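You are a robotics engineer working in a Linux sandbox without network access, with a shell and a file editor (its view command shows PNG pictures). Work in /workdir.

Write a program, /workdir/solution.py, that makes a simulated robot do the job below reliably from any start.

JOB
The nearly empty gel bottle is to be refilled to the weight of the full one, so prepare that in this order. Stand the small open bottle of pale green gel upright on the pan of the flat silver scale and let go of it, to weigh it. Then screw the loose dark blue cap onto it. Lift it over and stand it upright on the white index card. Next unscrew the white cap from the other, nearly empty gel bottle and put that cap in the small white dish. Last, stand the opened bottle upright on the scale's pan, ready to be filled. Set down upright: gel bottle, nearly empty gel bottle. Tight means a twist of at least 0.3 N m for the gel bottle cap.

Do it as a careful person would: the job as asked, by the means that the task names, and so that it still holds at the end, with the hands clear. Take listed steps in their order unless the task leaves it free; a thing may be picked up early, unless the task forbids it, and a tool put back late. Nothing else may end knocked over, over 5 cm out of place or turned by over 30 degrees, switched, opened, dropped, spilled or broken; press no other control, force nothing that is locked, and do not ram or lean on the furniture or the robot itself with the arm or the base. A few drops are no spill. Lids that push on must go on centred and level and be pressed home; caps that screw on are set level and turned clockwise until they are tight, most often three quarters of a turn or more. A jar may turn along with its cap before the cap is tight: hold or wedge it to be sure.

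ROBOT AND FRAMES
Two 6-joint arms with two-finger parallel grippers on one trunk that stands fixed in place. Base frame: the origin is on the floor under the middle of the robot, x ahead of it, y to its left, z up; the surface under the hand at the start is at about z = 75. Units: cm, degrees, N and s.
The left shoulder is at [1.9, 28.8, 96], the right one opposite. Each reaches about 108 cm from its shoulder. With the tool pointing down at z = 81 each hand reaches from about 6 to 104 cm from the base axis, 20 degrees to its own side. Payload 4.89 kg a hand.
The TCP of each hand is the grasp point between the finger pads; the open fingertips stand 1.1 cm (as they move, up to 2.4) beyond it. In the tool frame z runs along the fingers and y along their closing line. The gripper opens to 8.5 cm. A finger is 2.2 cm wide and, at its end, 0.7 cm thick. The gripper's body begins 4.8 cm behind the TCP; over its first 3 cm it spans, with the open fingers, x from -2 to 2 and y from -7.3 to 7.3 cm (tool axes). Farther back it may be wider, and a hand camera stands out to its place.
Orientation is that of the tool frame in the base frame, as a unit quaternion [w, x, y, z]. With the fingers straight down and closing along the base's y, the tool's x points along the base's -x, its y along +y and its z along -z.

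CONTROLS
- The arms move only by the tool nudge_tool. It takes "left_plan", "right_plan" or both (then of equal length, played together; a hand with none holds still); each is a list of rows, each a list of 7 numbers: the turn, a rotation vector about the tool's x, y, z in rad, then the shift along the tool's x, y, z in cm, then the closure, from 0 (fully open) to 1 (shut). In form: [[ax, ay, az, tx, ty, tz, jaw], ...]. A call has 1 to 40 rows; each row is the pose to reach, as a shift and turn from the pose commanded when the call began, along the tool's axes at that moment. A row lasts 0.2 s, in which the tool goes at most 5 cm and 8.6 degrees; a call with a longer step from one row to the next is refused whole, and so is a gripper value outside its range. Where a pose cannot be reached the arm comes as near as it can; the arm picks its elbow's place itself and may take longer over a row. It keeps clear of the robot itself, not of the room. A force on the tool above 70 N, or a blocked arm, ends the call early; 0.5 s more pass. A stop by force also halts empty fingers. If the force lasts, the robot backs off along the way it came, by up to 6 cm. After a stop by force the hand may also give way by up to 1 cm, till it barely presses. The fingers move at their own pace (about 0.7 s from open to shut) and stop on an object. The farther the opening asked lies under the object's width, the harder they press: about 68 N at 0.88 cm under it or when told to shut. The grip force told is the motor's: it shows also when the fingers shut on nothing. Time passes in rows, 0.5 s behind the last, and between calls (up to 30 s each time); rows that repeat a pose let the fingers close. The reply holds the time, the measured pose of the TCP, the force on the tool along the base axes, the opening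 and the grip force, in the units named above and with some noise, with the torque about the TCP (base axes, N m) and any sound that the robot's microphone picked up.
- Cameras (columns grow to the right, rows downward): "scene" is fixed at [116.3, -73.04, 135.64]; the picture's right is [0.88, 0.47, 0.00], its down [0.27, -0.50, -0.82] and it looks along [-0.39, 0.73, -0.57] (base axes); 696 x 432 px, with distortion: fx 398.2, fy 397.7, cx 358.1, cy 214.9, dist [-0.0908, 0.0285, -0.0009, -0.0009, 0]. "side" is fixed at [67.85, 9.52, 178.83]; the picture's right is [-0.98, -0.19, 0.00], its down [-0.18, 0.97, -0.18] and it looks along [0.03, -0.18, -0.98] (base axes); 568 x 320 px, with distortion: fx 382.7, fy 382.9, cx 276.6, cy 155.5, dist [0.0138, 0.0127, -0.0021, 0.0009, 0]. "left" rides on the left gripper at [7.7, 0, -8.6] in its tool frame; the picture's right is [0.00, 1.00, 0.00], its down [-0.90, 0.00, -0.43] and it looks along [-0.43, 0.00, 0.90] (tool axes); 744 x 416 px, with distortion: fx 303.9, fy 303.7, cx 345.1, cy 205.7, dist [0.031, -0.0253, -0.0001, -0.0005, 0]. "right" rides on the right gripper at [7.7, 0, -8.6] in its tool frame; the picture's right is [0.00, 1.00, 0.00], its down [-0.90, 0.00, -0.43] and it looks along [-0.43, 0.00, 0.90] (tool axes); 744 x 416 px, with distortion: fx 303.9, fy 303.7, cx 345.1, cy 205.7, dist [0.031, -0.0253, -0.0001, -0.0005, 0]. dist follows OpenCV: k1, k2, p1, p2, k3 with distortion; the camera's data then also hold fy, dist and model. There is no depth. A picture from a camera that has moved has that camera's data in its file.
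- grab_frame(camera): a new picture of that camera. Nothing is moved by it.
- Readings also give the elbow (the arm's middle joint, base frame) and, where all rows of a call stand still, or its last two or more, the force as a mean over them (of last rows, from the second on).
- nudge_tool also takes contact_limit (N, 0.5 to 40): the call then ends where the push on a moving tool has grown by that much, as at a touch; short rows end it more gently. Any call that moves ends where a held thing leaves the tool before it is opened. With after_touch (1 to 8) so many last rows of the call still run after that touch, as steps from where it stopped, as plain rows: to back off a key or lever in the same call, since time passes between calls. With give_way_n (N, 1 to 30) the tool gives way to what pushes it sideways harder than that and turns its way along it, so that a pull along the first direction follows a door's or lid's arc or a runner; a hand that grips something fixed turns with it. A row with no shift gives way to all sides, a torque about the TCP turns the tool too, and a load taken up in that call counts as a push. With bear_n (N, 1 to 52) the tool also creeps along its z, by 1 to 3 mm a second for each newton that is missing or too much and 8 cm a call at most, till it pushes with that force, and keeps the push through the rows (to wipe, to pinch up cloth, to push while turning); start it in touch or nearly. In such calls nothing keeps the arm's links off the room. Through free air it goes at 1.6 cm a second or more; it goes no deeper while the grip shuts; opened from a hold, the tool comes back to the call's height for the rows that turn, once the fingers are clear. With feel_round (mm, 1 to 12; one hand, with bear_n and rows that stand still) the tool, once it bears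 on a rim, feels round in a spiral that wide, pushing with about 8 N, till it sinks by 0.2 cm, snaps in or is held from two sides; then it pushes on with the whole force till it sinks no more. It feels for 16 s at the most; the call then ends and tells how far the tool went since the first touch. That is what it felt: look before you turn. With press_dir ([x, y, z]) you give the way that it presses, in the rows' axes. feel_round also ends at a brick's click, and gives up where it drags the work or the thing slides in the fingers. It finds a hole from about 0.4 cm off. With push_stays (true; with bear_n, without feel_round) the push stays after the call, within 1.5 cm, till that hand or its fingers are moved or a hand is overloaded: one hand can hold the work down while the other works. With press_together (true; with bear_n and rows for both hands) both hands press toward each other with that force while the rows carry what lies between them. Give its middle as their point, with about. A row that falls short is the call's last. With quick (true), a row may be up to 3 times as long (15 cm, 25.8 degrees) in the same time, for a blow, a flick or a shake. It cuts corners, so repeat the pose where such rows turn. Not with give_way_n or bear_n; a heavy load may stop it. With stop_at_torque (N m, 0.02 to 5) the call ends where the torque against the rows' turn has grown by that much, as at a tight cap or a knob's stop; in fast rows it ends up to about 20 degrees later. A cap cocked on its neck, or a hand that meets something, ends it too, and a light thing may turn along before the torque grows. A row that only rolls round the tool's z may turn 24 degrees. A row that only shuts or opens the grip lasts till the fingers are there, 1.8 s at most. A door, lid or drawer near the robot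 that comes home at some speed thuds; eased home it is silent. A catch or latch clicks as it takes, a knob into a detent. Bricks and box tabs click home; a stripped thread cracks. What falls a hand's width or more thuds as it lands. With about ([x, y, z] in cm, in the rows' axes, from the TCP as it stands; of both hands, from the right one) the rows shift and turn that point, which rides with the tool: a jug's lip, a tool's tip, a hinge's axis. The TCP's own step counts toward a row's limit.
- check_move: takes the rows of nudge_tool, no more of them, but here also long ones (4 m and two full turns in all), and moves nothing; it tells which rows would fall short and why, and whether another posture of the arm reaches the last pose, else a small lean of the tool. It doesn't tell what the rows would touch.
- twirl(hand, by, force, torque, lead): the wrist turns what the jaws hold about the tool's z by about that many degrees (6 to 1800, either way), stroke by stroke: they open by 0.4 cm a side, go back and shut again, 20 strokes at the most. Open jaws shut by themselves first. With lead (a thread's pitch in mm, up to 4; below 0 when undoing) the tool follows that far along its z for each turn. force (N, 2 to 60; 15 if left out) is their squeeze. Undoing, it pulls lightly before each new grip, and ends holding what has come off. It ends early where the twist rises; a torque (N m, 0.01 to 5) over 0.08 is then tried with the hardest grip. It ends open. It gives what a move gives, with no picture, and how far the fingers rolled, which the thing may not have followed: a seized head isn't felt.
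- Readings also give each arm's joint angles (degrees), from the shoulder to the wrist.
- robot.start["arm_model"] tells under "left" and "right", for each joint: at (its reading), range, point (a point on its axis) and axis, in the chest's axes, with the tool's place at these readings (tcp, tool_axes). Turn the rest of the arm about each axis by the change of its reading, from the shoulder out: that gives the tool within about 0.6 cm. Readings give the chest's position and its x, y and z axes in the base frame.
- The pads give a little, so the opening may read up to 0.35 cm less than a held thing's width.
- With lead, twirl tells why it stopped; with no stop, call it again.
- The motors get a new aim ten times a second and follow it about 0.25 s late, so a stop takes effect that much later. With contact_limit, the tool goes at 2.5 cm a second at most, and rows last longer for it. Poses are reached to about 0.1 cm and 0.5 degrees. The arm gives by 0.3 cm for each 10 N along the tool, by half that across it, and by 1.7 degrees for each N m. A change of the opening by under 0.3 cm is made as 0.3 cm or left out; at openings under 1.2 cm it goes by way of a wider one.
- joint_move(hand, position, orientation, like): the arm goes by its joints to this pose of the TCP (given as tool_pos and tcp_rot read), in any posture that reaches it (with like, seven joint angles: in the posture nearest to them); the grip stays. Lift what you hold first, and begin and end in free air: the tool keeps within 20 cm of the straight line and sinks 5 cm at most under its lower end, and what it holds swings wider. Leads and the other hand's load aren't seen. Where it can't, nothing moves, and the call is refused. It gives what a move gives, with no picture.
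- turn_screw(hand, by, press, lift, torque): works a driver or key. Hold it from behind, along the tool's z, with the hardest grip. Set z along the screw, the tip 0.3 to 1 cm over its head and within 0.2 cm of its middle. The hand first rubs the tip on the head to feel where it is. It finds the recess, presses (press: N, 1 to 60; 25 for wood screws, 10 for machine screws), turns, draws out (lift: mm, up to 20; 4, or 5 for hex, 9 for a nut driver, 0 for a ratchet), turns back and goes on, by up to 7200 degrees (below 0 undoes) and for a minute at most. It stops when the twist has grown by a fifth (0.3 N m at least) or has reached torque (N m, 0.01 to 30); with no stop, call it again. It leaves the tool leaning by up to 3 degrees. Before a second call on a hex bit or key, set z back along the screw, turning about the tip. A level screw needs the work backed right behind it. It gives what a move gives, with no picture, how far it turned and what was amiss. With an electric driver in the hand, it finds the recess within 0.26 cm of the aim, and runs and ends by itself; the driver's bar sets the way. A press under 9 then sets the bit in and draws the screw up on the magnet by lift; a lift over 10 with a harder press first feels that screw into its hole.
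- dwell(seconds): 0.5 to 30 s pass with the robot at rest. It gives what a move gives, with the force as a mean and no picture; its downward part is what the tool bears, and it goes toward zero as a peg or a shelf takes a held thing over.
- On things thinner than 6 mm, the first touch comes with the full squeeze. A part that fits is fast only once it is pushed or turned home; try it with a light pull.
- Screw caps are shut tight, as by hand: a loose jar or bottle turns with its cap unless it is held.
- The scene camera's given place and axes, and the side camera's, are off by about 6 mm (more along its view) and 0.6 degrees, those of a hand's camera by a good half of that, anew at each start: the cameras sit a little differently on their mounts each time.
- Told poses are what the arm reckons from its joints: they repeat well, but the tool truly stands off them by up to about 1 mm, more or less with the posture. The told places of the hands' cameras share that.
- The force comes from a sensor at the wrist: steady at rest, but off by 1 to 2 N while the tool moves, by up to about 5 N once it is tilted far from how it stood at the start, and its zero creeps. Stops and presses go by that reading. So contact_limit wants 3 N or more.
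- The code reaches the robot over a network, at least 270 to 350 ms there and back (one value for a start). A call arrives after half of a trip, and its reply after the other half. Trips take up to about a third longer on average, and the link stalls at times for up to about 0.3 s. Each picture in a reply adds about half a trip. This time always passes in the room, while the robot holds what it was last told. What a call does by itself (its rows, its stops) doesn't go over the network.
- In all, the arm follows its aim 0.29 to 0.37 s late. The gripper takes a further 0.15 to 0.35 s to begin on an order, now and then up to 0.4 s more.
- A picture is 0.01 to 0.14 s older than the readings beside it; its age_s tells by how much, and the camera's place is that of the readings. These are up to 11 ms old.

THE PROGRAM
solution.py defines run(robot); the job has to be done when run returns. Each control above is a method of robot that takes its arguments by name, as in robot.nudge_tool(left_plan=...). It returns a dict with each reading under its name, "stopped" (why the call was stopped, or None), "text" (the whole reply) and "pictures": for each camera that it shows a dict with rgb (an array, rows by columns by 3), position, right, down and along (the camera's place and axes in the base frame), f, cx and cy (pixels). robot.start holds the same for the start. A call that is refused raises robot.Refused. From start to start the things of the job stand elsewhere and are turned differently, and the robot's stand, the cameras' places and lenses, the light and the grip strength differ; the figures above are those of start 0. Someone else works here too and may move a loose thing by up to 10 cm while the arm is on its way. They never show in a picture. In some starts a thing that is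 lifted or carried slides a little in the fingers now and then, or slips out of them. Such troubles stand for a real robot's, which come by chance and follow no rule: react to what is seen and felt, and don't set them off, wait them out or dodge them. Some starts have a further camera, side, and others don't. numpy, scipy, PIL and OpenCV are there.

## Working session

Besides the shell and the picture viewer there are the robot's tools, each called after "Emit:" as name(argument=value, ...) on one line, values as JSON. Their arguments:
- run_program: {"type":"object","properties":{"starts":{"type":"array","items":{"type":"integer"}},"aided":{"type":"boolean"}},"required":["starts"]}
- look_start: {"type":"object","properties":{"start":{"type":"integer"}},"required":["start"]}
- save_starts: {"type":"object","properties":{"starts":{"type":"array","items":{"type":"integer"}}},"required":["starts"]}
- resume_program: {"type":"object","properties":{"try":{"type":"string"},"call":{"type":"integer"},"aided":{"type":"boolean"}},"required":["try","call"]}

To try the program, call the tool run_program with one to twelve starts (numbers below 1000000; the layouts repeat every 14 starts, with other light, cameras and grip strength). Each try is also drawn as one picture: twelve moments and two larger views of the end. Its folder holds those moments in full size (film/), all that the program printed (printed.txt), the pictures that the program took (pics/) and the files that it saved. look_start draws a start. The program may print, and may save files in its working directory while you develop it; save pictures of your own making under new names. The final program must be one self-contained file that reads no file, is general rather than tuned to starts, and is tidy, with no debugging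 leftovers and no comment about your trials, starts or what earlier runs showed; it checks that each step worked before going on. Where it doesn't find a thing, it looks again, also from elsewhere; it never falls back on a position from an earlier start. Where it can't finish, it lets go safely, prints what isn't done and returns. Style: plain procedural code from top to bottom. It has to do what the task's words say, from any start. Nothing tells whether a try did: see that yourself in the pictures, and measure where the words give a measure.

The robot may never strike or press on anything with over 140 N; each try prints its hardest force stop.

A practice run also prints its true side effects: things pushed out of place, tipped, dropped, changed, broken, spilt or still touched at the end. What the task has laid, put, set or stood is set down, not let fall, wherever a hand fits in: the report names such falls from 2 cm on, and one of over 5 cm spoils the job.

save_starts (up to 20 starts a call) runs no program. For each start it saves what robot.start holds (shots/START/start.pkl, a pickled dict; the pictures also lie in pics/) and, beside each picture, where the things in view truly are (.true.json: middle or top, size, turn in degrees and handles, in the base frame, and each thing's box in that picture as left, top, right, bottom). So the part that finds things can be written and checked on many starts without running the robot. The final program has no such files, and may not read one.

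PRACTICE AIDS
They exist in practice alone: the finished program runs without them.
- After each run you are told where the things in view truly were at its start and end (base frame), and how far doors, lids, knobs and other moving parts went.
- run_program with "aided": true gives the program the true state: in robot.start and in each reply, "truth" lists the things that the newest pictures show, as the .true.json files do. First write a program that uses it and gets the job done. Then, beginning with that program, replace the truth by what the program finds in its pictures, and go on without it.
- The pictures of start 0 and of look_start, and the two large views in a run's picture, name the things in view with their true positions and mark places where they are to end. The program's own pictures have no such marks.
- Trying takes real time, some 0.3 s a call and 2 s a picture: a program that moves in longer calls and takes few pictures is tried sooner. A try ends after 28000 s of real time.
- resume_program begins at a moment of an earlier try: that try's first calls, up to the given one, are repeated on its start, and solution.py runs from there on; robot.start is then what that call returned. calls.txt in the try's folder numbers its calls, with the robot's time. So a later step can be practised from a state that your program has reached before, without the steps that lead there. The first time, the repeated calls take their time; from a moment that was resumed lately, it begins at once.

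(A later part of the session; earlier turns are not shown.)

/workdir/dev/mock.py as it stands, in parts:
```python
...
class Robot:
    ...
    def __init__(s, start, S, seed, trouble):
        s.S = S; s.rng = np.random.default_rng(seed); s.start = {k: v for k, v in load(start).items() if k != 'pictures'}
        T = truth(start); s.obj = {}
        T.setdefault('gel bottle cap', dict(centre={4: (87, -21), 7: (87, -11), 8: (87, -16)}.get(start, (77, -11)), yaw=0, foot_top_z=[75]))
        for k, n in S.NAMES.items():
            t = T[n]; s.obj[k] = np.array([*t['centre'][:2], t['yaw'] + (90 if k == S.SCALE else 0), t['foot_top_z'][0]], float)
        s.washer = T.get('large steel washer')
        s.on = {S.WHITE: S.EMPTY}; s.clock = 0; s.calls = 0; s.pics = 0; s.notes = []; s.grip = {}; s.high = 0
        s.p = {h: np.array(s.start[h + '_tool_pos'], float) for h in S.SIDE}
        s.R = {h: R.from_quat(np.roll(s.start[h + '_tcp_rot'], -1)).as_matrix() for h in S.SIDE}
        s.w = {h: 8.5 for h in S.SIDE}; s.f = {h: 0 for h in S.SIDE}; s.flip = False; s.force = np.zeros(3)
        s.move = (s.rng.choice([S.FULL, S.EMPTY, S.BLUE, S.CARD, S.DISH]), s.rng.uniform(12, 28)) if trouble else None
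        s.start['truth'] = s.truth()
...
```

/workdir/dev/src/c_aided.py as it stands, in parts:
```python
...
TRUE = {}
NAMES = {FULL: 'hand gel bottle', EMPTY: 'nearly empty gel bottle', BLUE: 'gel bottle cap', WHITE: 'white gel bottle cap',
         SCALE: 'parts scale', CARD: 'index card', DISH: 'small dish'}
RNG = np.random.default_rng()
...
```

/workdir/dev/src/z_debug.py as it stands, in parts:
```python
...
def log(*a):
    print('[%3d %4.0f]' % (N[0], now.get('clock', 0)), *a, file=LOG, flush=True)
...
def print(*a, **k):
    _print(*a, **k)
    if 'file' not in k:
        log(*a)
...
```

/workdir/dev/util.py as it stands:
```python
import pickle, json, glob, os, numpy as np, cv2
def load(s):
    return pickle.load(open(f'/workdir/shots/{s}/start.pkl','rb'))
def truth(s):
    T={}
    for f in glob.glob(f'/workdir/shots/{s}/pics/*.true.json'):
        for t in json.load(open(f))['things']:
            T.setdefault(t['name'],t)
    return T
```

```bash
cd /workdir; grep -v battery runs/011_start23/log.txt | sed -n '/DONE screw/,/DONE stand it/p' | cut -c1-200; sed -n '92,104p' runs/011_start23/replies.txt | cut -c1-220; grep -h "load" runs/011_start*/log.txt | grep -v "tilt [01]$"; grep -h "load" runs/011_start*/log.txt | awk '{print $(NF-2)}' | tr -d ']' | sort -n | tr '\n' ' '; ls runs/011_start23/pics/*.png | xargs -n1 basename | tr '\n' ' '
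```

```text
[ 81  224] DONE screw the blue cap onto it
[ 89  247] carry full bottle card right [ 79.9    1.98  81.6  330.     0.  ] [ 73.96 -27.17  81.75 360.     0.  ]
[ 97  267] load full bottle off [ 0.07  0.02 -1.45] tilt 0
[ 97  267] MOVED card [ 73.96 -27.17 -46.22  75.  ] [ 73.36 -32.37 -22.96  75.  ]
[ 99  270] set down full bottle [ 73.32 -32.44  76.42] surface 75.15
[105  279] MOVED card [ 73.36 -32.37 -22.96  75.  ] [ 72.96 -37.32 -13.34  75.  ]
[107  284] Setback: the full bottle is not well on the card.
[111  289] carry full bottle card right [ 73.16 -32.47  81.6  358.42   0.  ] [ 72.92 -37.42  81.75 350.92   0.  ]
[118  304] load full bottle off [ 0.23 -0.12  0.02] tilt 1
[119  307] set down full bottle [ 72.92 -37.38  75.22] surface 75.15
[125  316] DONE stand it on the card
92 nudge_tool 256.3 pick_up>lower_onto>creep>play right [ 79.93   1.92  81.61 -30.27   0.06] w 5.2 g 0.1 F [0.1, -0.3, 0.1] T [0.04, -0.02, 0.03] 
93 nudge_tool 257.6 pick_up>lower_onto>settle>play right [ 79.89   2.    81.66 -29.66   0.27] w 5.2 g 0.0 F [0.5, -0.6, 0.0] T [0.1, 0.08, 0.0] 
94 nudge_tool 260.4 carry>pick_up>take_hold>set_jaws right [ 79.92   2.06  81.65 -29.66   0.3 ] w 2.48 g 75.8 F [0.8, -0.9, -0.1] T [0.11, 0.16, 0.0] 
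95 nudge_tool 261.9 pick_up>glide>follow>play right [ 79.88   2.01  83.12 -30.27  -0.05] w 2.44 g 49.8 F [0.7, -0.3, 0.3] T [0.11, 0.04, -0.02] 
96 nudge_tool 266.6 deliver>travel>follow>play right [ 74.05 -27.26  83.1    0.23  -0.11] w 2.44 g 74.7 F [0.1, -0.1, -0.8] T [0.03, 0.05, -0.01] 
97 grab_frame 266.6 deliver>is_still_there>glance>take_view right [ 74.05 -27.26  83.1    0.23  -0.11] w 2.44 g 74.7 F [0.1, -0.1, -0.8] T [0.03, 0.05, -0.01] 
98 nudge_tool 269.0 deliver>travel>follow>play right [ 73.36 -32.36  83.24  -7.45   0.01] w 2.44 g 75.1 F [-0.2, 0.7, -0.8] T [-0.11, -0.02, 0.01] 
99 nudge_tool 270.4 deliver>set_down>creep>play right [ 73.35 -32.33  83.07  -7.45   0.01] w 2.44 g 74.5 F [-0.1, 0.6, 0.2] T [-0.05, 0.0, 0.0] stopped in row 3 (right hand): the force on the tool changed by as much as w
100 nudge_tool 272.1 carry>deliver>set_down>set_jaws right [ 73.35 -32.32  83.07  -7.45   0.01] w 4.64 g 0.1 F [-0.1, 0.3, -0.4] T [-0.03, -0.01, 0.0] 
101 nudge_tool 274.1 rise>glide>follow>play right [ 73.35 -32.35  89.54  -7.45   0.01] w 4.64 g 0.0 F [0.0, 0.1, -1.3] T [0.0, -0.01, 0.0] 
102 nudge_tool 275.9 inspect>travel>follow>play right [ 77.05 -32.95  91.1   -7.34   0.33] w 8.52 g 0.0 F [-0.3, 0.3, -0.7] T [-0.06, -0.06, 0.0] 
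103 grab_frame 275.9 put_onto>inspect>glance>take_view right [ 77.05 -32.95  91.1   -7.34   0.33] w 8.52 g 0.0 F [-0.3, 0.3, -0.7] T [-0.06, -0.06, 0.0] 
104 nudge_tool 278.8 inspect>travel>follow>play right [ 70.04 -31.9  100.63  -7.45  -0.11] w 8.52 g 0.0 F [-0.1, -0.4, -1.3] T [0.08, 0.01, 0.0] 
-1.45 -0.53 -0.46 -0.28 -0.11 -0.08 -0.06 -0.06 -0.05 -0.05 -0.05 -0.04 -0.04 -0.04 -0.03 -0.02 -0.02 -0.02 -0.02 -0.02 -0.01 -0.01    0.01 0.01 0.01 0.01 0.01 0.01 0.02 0.02 0.02 0.03 0.03 0.03 0.03 0.03 0.03 0.03 0.03 0.04 0.04 0.04 0.04 0.05 0.08 0.12 000_left.png 000_right.png 000_scene.png 000_side.png 004_right.png 006_right.png 009_right.png 011_right.png 014_right.png 016_right.png 026_right.png 032_right.png 035_right.png 039_right.png 051_right.png 067_left.png 075_right.png 077_right.png 116_right.png 119_right.png 126_right.png 132_right.png 134_right.png 137_right.png 139_right.png 141_right.png 143_right.png 149_right.png 154_right.png 157_right.png 159_right.png 161_right.png 171_right.png 182_left.png 203_left.png 205_left.png 213_left.png 218_left.png 220_left.png 223_left.png 225_left.png 232_left.png 238_left.png 240_left.png 
```

```bash
cd /workdir; python3 - <<'E'
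import re,glob
for d in sorted(glob.glob('runs/011_start*')):
    L=open(d+'/replies.txt').read().split('\n'); out=[]; cur=None
    for l in L:
        m=re.match(r'(\d+) (\w+) ([\d.]+) (\S+) (\w+) \[(.*?)\] w ([\d.]+) g ([-\d.]+)',l)
        if not m: continue
        n,c,t,st,h,p,w,g=m.groups()
        if 'take_hold' in st: cur=[]; out.append((n,cur))
        if cur is not None:
            if float(g)<5 or c=='twirl': cur=None
            elif c!='grab_frame': cur.append('%d'%round(float(g)))
    sd=[ '%s %.2f'%(m[0][:5],float(m[1])-float(m[2])) for m in re.findall(r'set down (\w+).*?([\d.]+) *\] surface ([\d.]+)',open(d+'/log.txt').read())]
    print(d[-2:],' | '.join(' '.join(c[:7]) for n,c in out)); print('     ',sd)
E
```

```text
14 66 66 65 66 | 65 65 65 65 | 50 50 50 50 50 49 49 | 66 67 65 65 | 65 65 65 66 | 52 53 52 53 52 | 49 49 49 49 | 65 65 65 65
      ['full 0.49', 'full 0.01', 'full 0.56', 'nearl 0.57', 'white 0.05', 'white -0.31', 'nearl 0.00']
15 67 66 66 66 | 66 66 66 66 | 49 50 50 50 50 50 49 | 66 66 66 66 | 66 67 66 66 | 53 53 53 53 | 50 51 50 50 | 66 65 65 65
      ['full 0.01', 'full 0.01', 'full 0.07', 'nearl 0.02', 'white 0.02', 'white -0.30', 'nearl -0.01']
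17 53 53 53 52 | 65 65 65 65 | 64 64 65 64 64 64 64 | 64 64 64 64 | 64 64 65 64 | 66 66 66 66 66 66 | 65 64 65 65
      ['full -0.01', 'full 0.02', 'full 0.09', 'nearl -0.05', 'white -0.28', 'nearl 0.01']
18 79 79 79 79 | 78 79 78 79 | 48 48 49 48 48 48 48 | 79 79 80 79 | 80 79 79 80 | 50 50 50 50 50 | 48 48 48 48 | 80 79 79 80
      ['full 0.04', 'full 0.00', 'full 0.07', 'nearl 0.00', 'white -0.23', 'white -0.27', 'nearl 0.03']
19 64 64 64 64 | 81 81 81 80 | 47 48 47 47 48 48 48 | 66 66 65 66 | 80 80 80 80 | 51 51 51 50 51 | 48 48 48 48 | 63 63 63 62
      ['full -0.05', 'full -0.10', 'full 0.09', 'nearl 0.00', 'white 0.03', 'white -0.28', 'nearl -0.02']
20 76 76 73 73 | 76 76 77 76 | 76 71 76 76 76 76 76 | 76 76 75 75 | 76 76 76 76 | 78 78 78 78 78 78 | 76 77 76 76
      ['full 0.02', 'full 0.00', 'full 0.08', 'nearl 0.01', 'white -0.21', 'nearl 0.03']
21 86 84 83 83 | 86 86 86 86 | 52 52 52 52 | 86 86 86 86 | 52 52 52 52 51 52 52 | 87 86 86 85 | 86 86 86 85 | 54 54 54 55 55 | 52 52 52 52 | 63 63 62 63
      ['full 1.54', 'full -0.01', 'blue 0.00', 'full -0.02', 'full 0.37', 'nearl 0.04', 'white -0.06', 'white -0.27', 'nearl 0.02']
22 77 76 76 76 | 65 65 64 64 | 46 46 46 46 46 46 46 | 77 76 76 77 | 77 77 76 77 | 49 48 48 48 49 | 46 46 46 46 | 76 76 76 76
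      ['full -0.01', 'full -0.01', 'full 0.09', 'nearl -0.02', 'white 0.04', 'white -0.35', 'nearl -0.01']
23 76 76 76 76 | 75 76 75 75 | 53 52 52 52 51 51 51 | 76 50 75 75 74 | 76 76 77 76 | 76 76 76 76 | 48 48 48 48 49 | 46 46 46 46 | 76 76 76 77
      ['full -0.01', 'full 0.01', 'full 1.27', 'full 0.07', 'nearl 0.00', 'white 0.00', 'white -0.29', 'nearl 0.02']
24 86 86 86 86 | 84 85 85 85 | 52 52 51 51 50 51 51 | 74 75 74 74 | 75 75 75 76 | 54 54 55 54 54 | 52 52 51 51 | 67 66 66 67
      ['full 0.02', 'full -0.01', 'full 0.07', 'nearl 0.01', 'white -0.07', 'white -0.31', 'nearl 0.00']
25 88 88 87 88 | 88 88 88 87 | 87 87 87 87 87 87 87 | 88 88 88 88 | 88 87 88 88 | 90 89 90 90 89 | 87 88 87 88 | 88 88 88 88
      ['full 0.00', 'full -0.03', 'full 0.07', 'nearl 0.02', 'white -0.12', 'white -0.31', 'nearl 0.01']
26 84 84 84 84 | 84 84 84 84 | 84 83 83 84 84 84 83 | 83 83 84 84 | 82 84 83 83 | 86 86 86 85 85 | 84 84 85 84
      ['full 0.00', 'full 0.02', 'full 0.07', 'nearl 0.01', 'white -0.37', 'nearl 0.02']
```

```bash
cd /workdir; cat > dev/data.py <<'E'
import json, glob, numpy as np, cv2, os
def shots(pattern='011_*'):
    out=[]
    for d in sorted(glob.glob('/workdir/runs/'+pattern)):
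        if not os.path.exists(d+'/meta.json'): continue
        M=json.load(open(d+'/meta.json')); F=[f for f in sorted(glob.glob(d+'/pics/*.png')) if '/000_' not in f]
        assert len(M)==len(F),(d,len(M),len(F))
        for k,(m,f) in enumerate(zip(M,F)):
            m.update(file=f,run=d.split('/')[-1],k=k); out.append(m)
    return out
def picture(m):
    j=json.load(open(m['file'][:-4]+'.json')); j['rgb']=cv2.imread(m['file'])[:,:,::-1].copy(); return j
def sheet(ims,cols,out='/workdir/dev/m.png'):
    ims=list(ims)
    while len(ims)%cols: ims.append(ims[0]*0)
    cv2.imwrite(out,np.vstack([np.hstack(ims[i:i+cols]) for i in range(0,len(ims),cols)]))
E
python3 - <<'E'
import sys; sys.path.insert(0,'dev')
from data import *
S=shots(); print(len(S)); print(open(S[0]['file'][:-4]+'.json').read()[:600].replace('\n','').replace('  ',''))
ims=[]
for m in S:
    if m['held'] and m['run'][-2:] in('14','23','20','17'):
        im=cv2.imread(m['file'])[100:416,215:475].copy(); cv2.putText(im,m['run'][-2:]+' '+m['file'][-14:-4],(3,14),0,0.45,(0,255,255),1); ims.append(im)
sheet(ims[:18],6)
E
```

```text
388
{"position": [52.31, -28.03, 116.56], "right": [0.0005, 1.0, 0.001], "down": [0.9024, -0.0009, 0.4309], "along": [0.4309, 0.0007, -0.9024], "f": 303.9, "cx": 345.1, "cy": 205.7, "fy": 303.7, "dist": [0.031, -0.0253, -0.0001, -0.0005, 0], "model": "radial", "age_s": 0.131}
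```

View /workdir/dev/m.png

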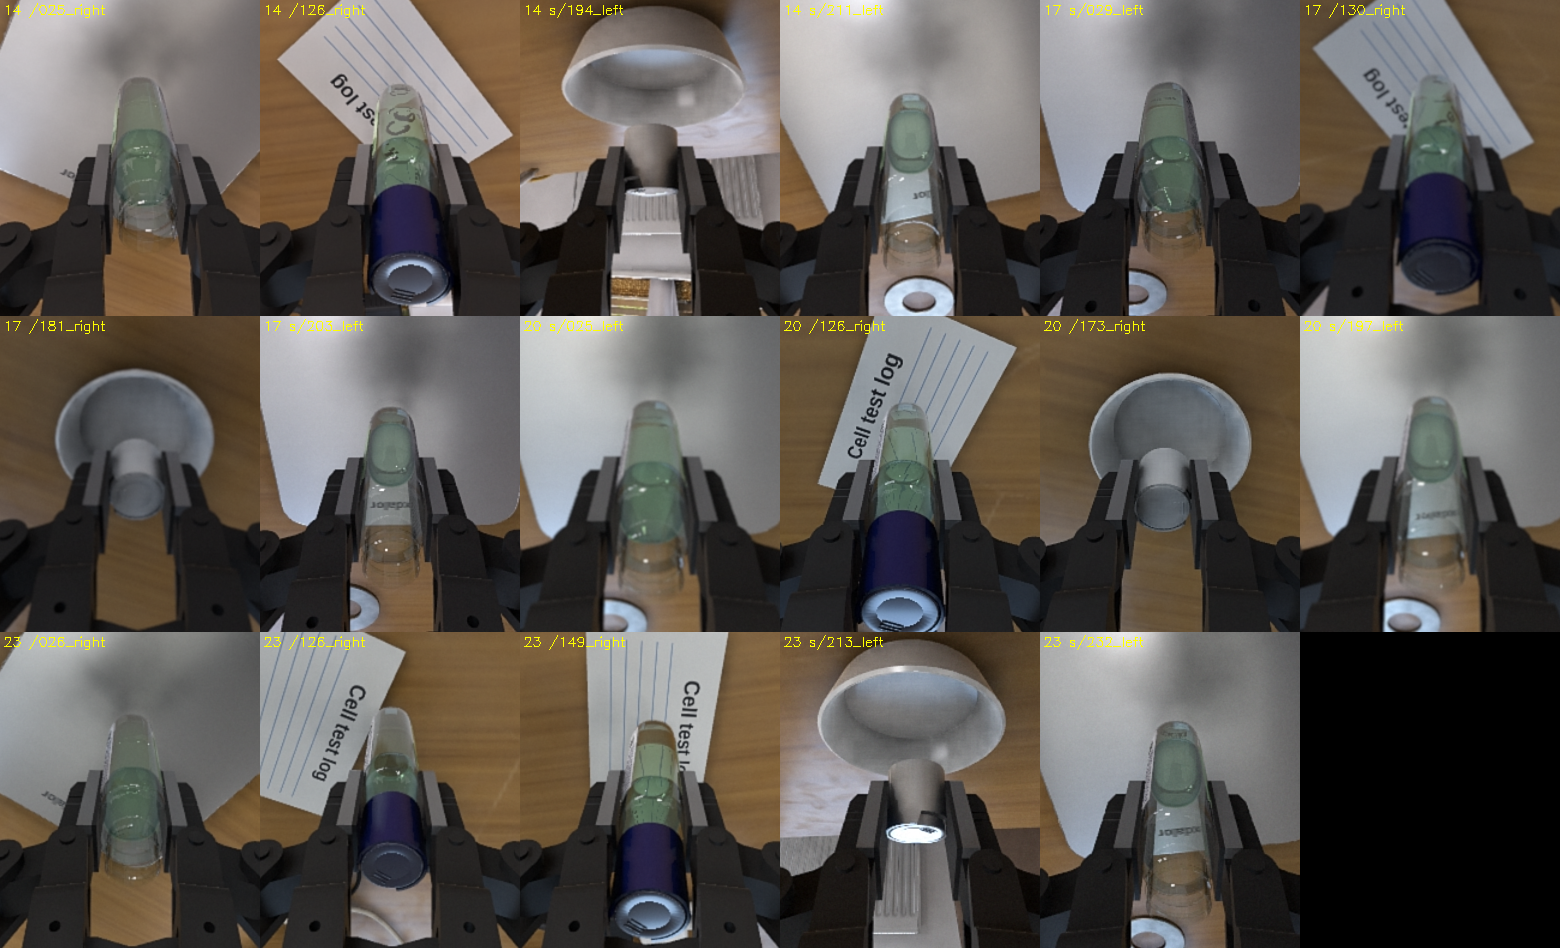

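```bash
cd /workdir; python3 - <<'E'
import sys; sys.path.insert(0,'dev')
from data import *
from util import truth
S=shots()
N=['hand gel bottle','nearly empty gel bottle','gel bottle cap','parts scale','index card','small dish','large steel washer']
for run in sorted({m['run'] for m in S}):
    st=int(run.split('start')[1]); T=truth(st%14); out=[]
    for n in N:
        seq=[tuple(np.round(T[n]['centre'][:2]))] if n in T else []
        for m in S:
            if m['run']==run and n in m['fresh']:
                p=tuple(np.round(m['truth'][n]['centre'][:2]))
                if not seq or np.linalg.norm(np.subtract(p,seq[-1]))>1.5: seq.append(p)
        out.append('>'.join('%d,%d'%p for p in seq[:3]))
    print(st,' | '.join(out))
E
```

```text
14 67,-20>72,16>72,-3 | 56,1>58,-1>72,16 | 82,-11>72,-3>76,-40 | 70,16 | 76,-40 | 104,4 | 93,11
15 74,7>72,24>66,7 | 58,-2>59,0>72,24 | 82,-16>66,7>76,-5 | 70,24 | 76,-5 | 94,-4 | 93,19
17 71,7>72,31>73,13 | 57,13>72,31 | 82,-11>73,13>66,-16 | 70,31 | 66,-16 | 82,3 | 93,26
18 77,-39>72,10>71,-8 | 74,-26>72,-11>72,10 | 82,-16>71,-8>64,-48 | 70,10 | 64,-48 | 101,-1 | 93,5
19 64,14>67,32>61,14 | 51,-3>67,32 | 77,-11>61,14>69,-4 | 65,32 | 69,-4 | 93,3 | 88,27
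20 62,-14>76,20>70,2 | 58,-7>62,0>76,20 | 82,-16>70,2>74,-30 | 75,20 | 74,-30 | 88,-4 | 98,15
21 75,-18>72,6>71,25 | 82,-11>77,4>72,25 | 87,-11>82,2>69,7 | 70,25 | 65,-6 | 102,5 | 93,20
22 63,-12>84,25>79,7 | 73,-6>76,5>84,25 | 87,-11>79,7>79,-32 | 82,25 | 80,-32 | 96,7 | 105,20
23 72,-18>66,20>80,2 | 63,3>67,20 | 77,-11>80,2>74,-27 | 65,20 | 74,-27>73,-33>73,-38 | 100,13 | 88,15
24 64,0>77,26>69,11 | 70,2>71,6>77,26 | 87,-16>69,11>74,-28 | 75,26 | 74,-28 | 91,-7 | 98,21
25 73,2>61,15>76,-3 | 55,0>56,-3>61,15 | 77,-21>76,-3>55,-27 | 59,15 | 55,-26 | 96,6 | 82,10
26 72,-9>70,15>69,-3 | 68,-27>68,-16>70,15 | 77,-21>69,-3>56,-23 | 69,15 | 56,-24 | 90,-11 | 92,10
```

```bash
cd /workdir; python3 - <<'E'
import sys; sys.path.insert(0,'dev')
from data import *
S=shots(); ims=[]
for r in ('14','18','22','25'):
    for m in S:
        if m['run'][-2:]==r and m['k']<3:
            im=cv2.resize(cv2.imread(m['file']),(558,312),interpolation=cv2.INTER_AREA); cv2.putText(im,m['run'][-2:]+' %d'%m['k'],(3,14),0,0.45,(0,255,255),1); ims.append(im)
sheet(ims,3)
E
```

```text
(no output)
```

View /workdir/dev/m.png

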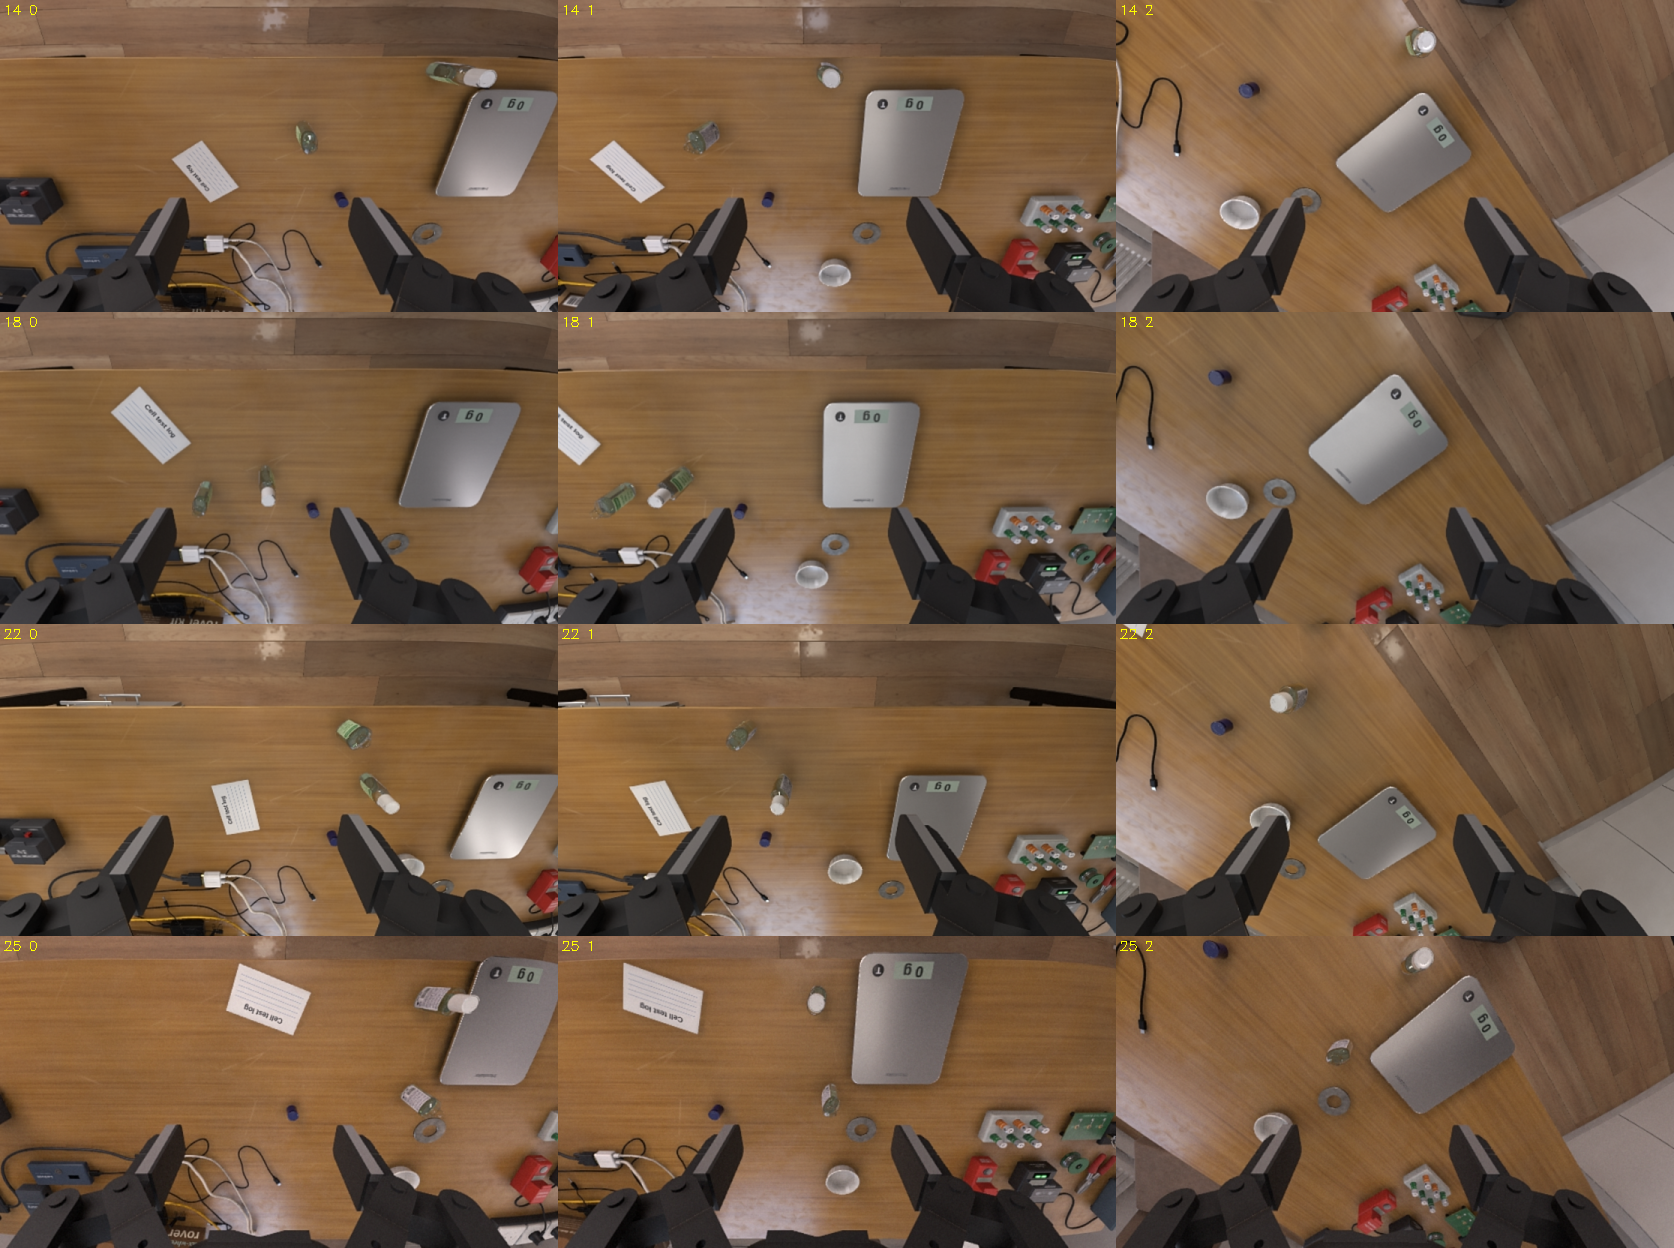

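```bash
cd /workdir; cat >> dev/data.py <<'E'
NAMES={"full bottle":'hand gel bottle',"nearly empty bottle":'nearly empty gel bottle',"blue cap":'gel bottle cap',"white cap":'white gel bottle cap',"scale":'parts scale',"card":'index card',"dish":'small dish'}
def proj(j,P):
    d=np.atleast_2d(P)-j['position']; z=d@j['along']; return np.c_[j['cx']+j['f']*(d@j['right'])/z, j['cy']+j['f']*(d@j['down'])/z]
def crop(m,name,size=150,im=None):
    j=json.load(open(m['file'][:-4]+'.json')); im=cv2.imread(m['file']) if im is None else im
    u,v=proj(j,m['truth'][NAMES[name]]['centre'])[0]
    c=cv2.getRectSubPix(im,(size,size),(float(u),float(v))); cv2.putText(c,m['run'][-2:]+'.%d'%m['k'],(2,10),0,0.35,(0,255,255),1); return c
E
python3 - <<'E'
import sys; sys.path.insert(0,'dev')
from data import *
S=shots(); ims=[]
for r in ('14','15','18','20','22','24','25'):
    row=[]
    for m in S:
        if m['run'][-2:]==r and m['k']>2:
            for a in m.get('asked',[]):
                if 'bottle' in a[0] or 'cap' in a[0]: row.append(crop(m,a[0],140))
    ims+=(row+[row[0]*0]*22)[:22]
sheet(ims,11)
E
```

```text
(no output)
```

View /workdir/dev/m.png

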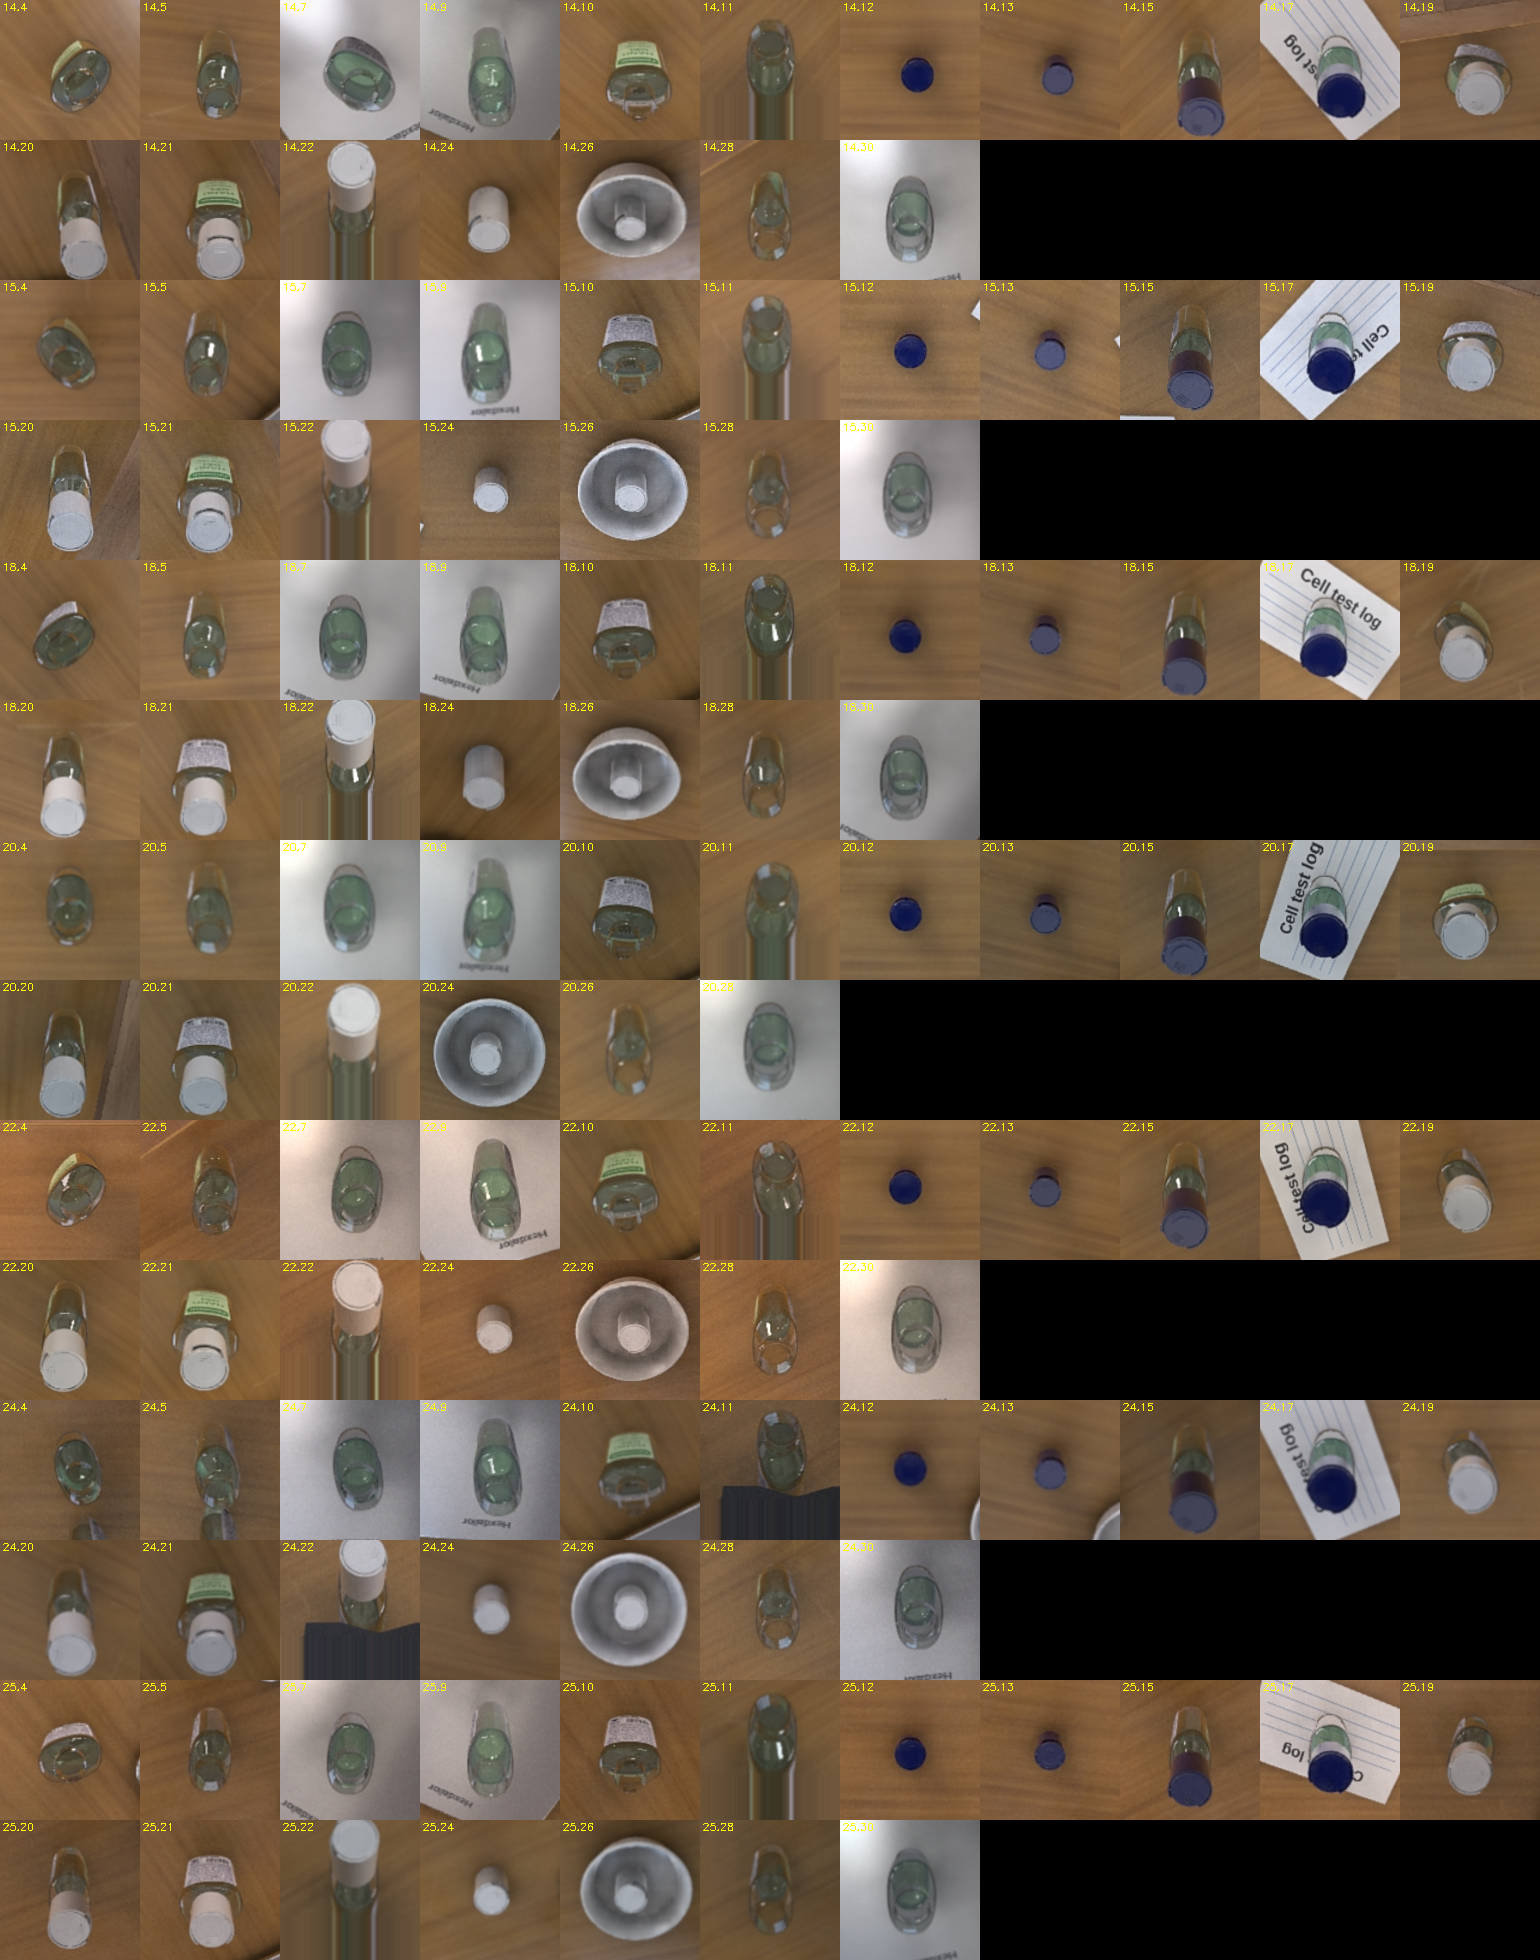

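```bash
cd /workdir; python3 - <<'E'
import sys; sys.path.insert(0,'dev')
from data import *
S=shots()
def feat(rgb):
    l=np.log(cv2.GaussianBlur(rgb.astype(np.float32),(0,0),1.0)+6); return np.dstack([l[...,1],l[...,0]-l[...,1],l[...,1]-l[...,2]])
rows={}
for m in S:
    if m['held']: continue
    j=picture(m); F=feat(j['rgb']); w=(F[...,1]>0.15)&(F[...,2]>0.3); wood=np.median(F[w],0); rows.setdefault('wood',[]).append(wood); rows.setdefault('woodshare',[]).append([w.mean()]*3)
    for a in m.get('asked',[]):
        n=a[0]
        if NAMES[n] not in m['fresh']: continue
        t=m['truth'][NAMES[n]]; P=np.r_[t['centre'][:2],t['foot_top_z'][1]+(0.6 if 'cap' in n else -1.5 if n=='dish' else -3 if 'bottle' in n else 0)]
        u,v=proj(j,P)[0].round().astype(int)
        if 6<u<738 and 6<v<250: rows.setdefault(n+(' on' if t['foot_top_z'][0]>75.1 else ''),[]).append(np.median(F[v-6:v+7,u-6:u+7].reshape(-1,3),0)-wood)
np.set_printoptions(precision=2,suppress=True)
for k,v in rows.items(): print('%24s'%k,len(v),*[np.percentile(np.array(v)[:,i],[0,10,50,90,100]) for i in range(3)])
E
```

```text
                    wood 339 [4.36 4.48 4.58 4.69 4.83] [0.21 0.24 0.27 0.31 0.37] [0.35 0.38 0.42 0.46 0.51]
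               woodshare 339 [0.26 0.39 0.53 0.67 0.76] [0.26 0.39 0.53 0.67 0.76] [0.26 0.39 0.53 0.67 0.76]
                   scale 45 [0.02 0.09 0.52 0.66 0.7 ] [-0.3  -0.28 -0.27 -0.24 -0.24] [-0.48 -0.46 -0.43 -0.39 -0.37]
                blue cap 37 [-1.34 -1.28 -0.47 -0.21 -0.19] [-0.57 -0.55 -0.3  -0.22 -0.06] [-1.52 -1.43 -0.74 -0.66 -0.4 ]
     nearly empty bottle 56 [-0.2  -0.12  0.47  0.57  0.67] [-0.31 -0.27 -0.24 -0.19 -0.1 ] [-0.47 -0.43 -0.38 -0.23 -0.14]
             full bottle 59 [-0.87 -0.73 -0.2  -0.06 -0.  ] [-0.3  -0.29 -0.26 -0.02  0.02] [-0.74 -0.55 -0.22 -0.18 -0.14]
          full bottle on 36 [-1.35 -0.99  0.14  0.31  0.42] [-0.58 -0.45 -0.41 -0.29 -0.28] [-1.48 -1.17 -0.32 -0.27 -0.25]
                    card 30 [0.04 0.25 0.63 0.69 0.72] [-0.42 -0.33 -0.28 -0.27 -0.24] [-0.49 -0.47 -0.45 -0.35 -0.24]
                    dish 28 [-0.1   0.12  0.41  0.66  0.72] [-0.3  -0.28 -0.26 -0.25 -0.24] [-0.5  -0.45 -0.43 -0.4  -0.38]
               white cap 9 [0.61 0.62 0.64 0.67 0.69] [-0.28 -0.28 -0.27 -0.27 -0.27] [-0.47 -0.47 -0.44 -0.43 -0.42]
            white cap on 12 [0.58 0.59 0.66 0.7  0.72] [-0.29 -0.28 -0.27 -0.27 -0.27] [-0.47 -0.46 -0.44 -0.43 -0.42]
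  nearly empty bottle on 12 [0.06 0.06 0.14 0.19 0.24] [-0.4  -0.39 -0.37 -0.35 -0.35] [-0.41 -0.39 -0.36 -0.35 -0.33]
```

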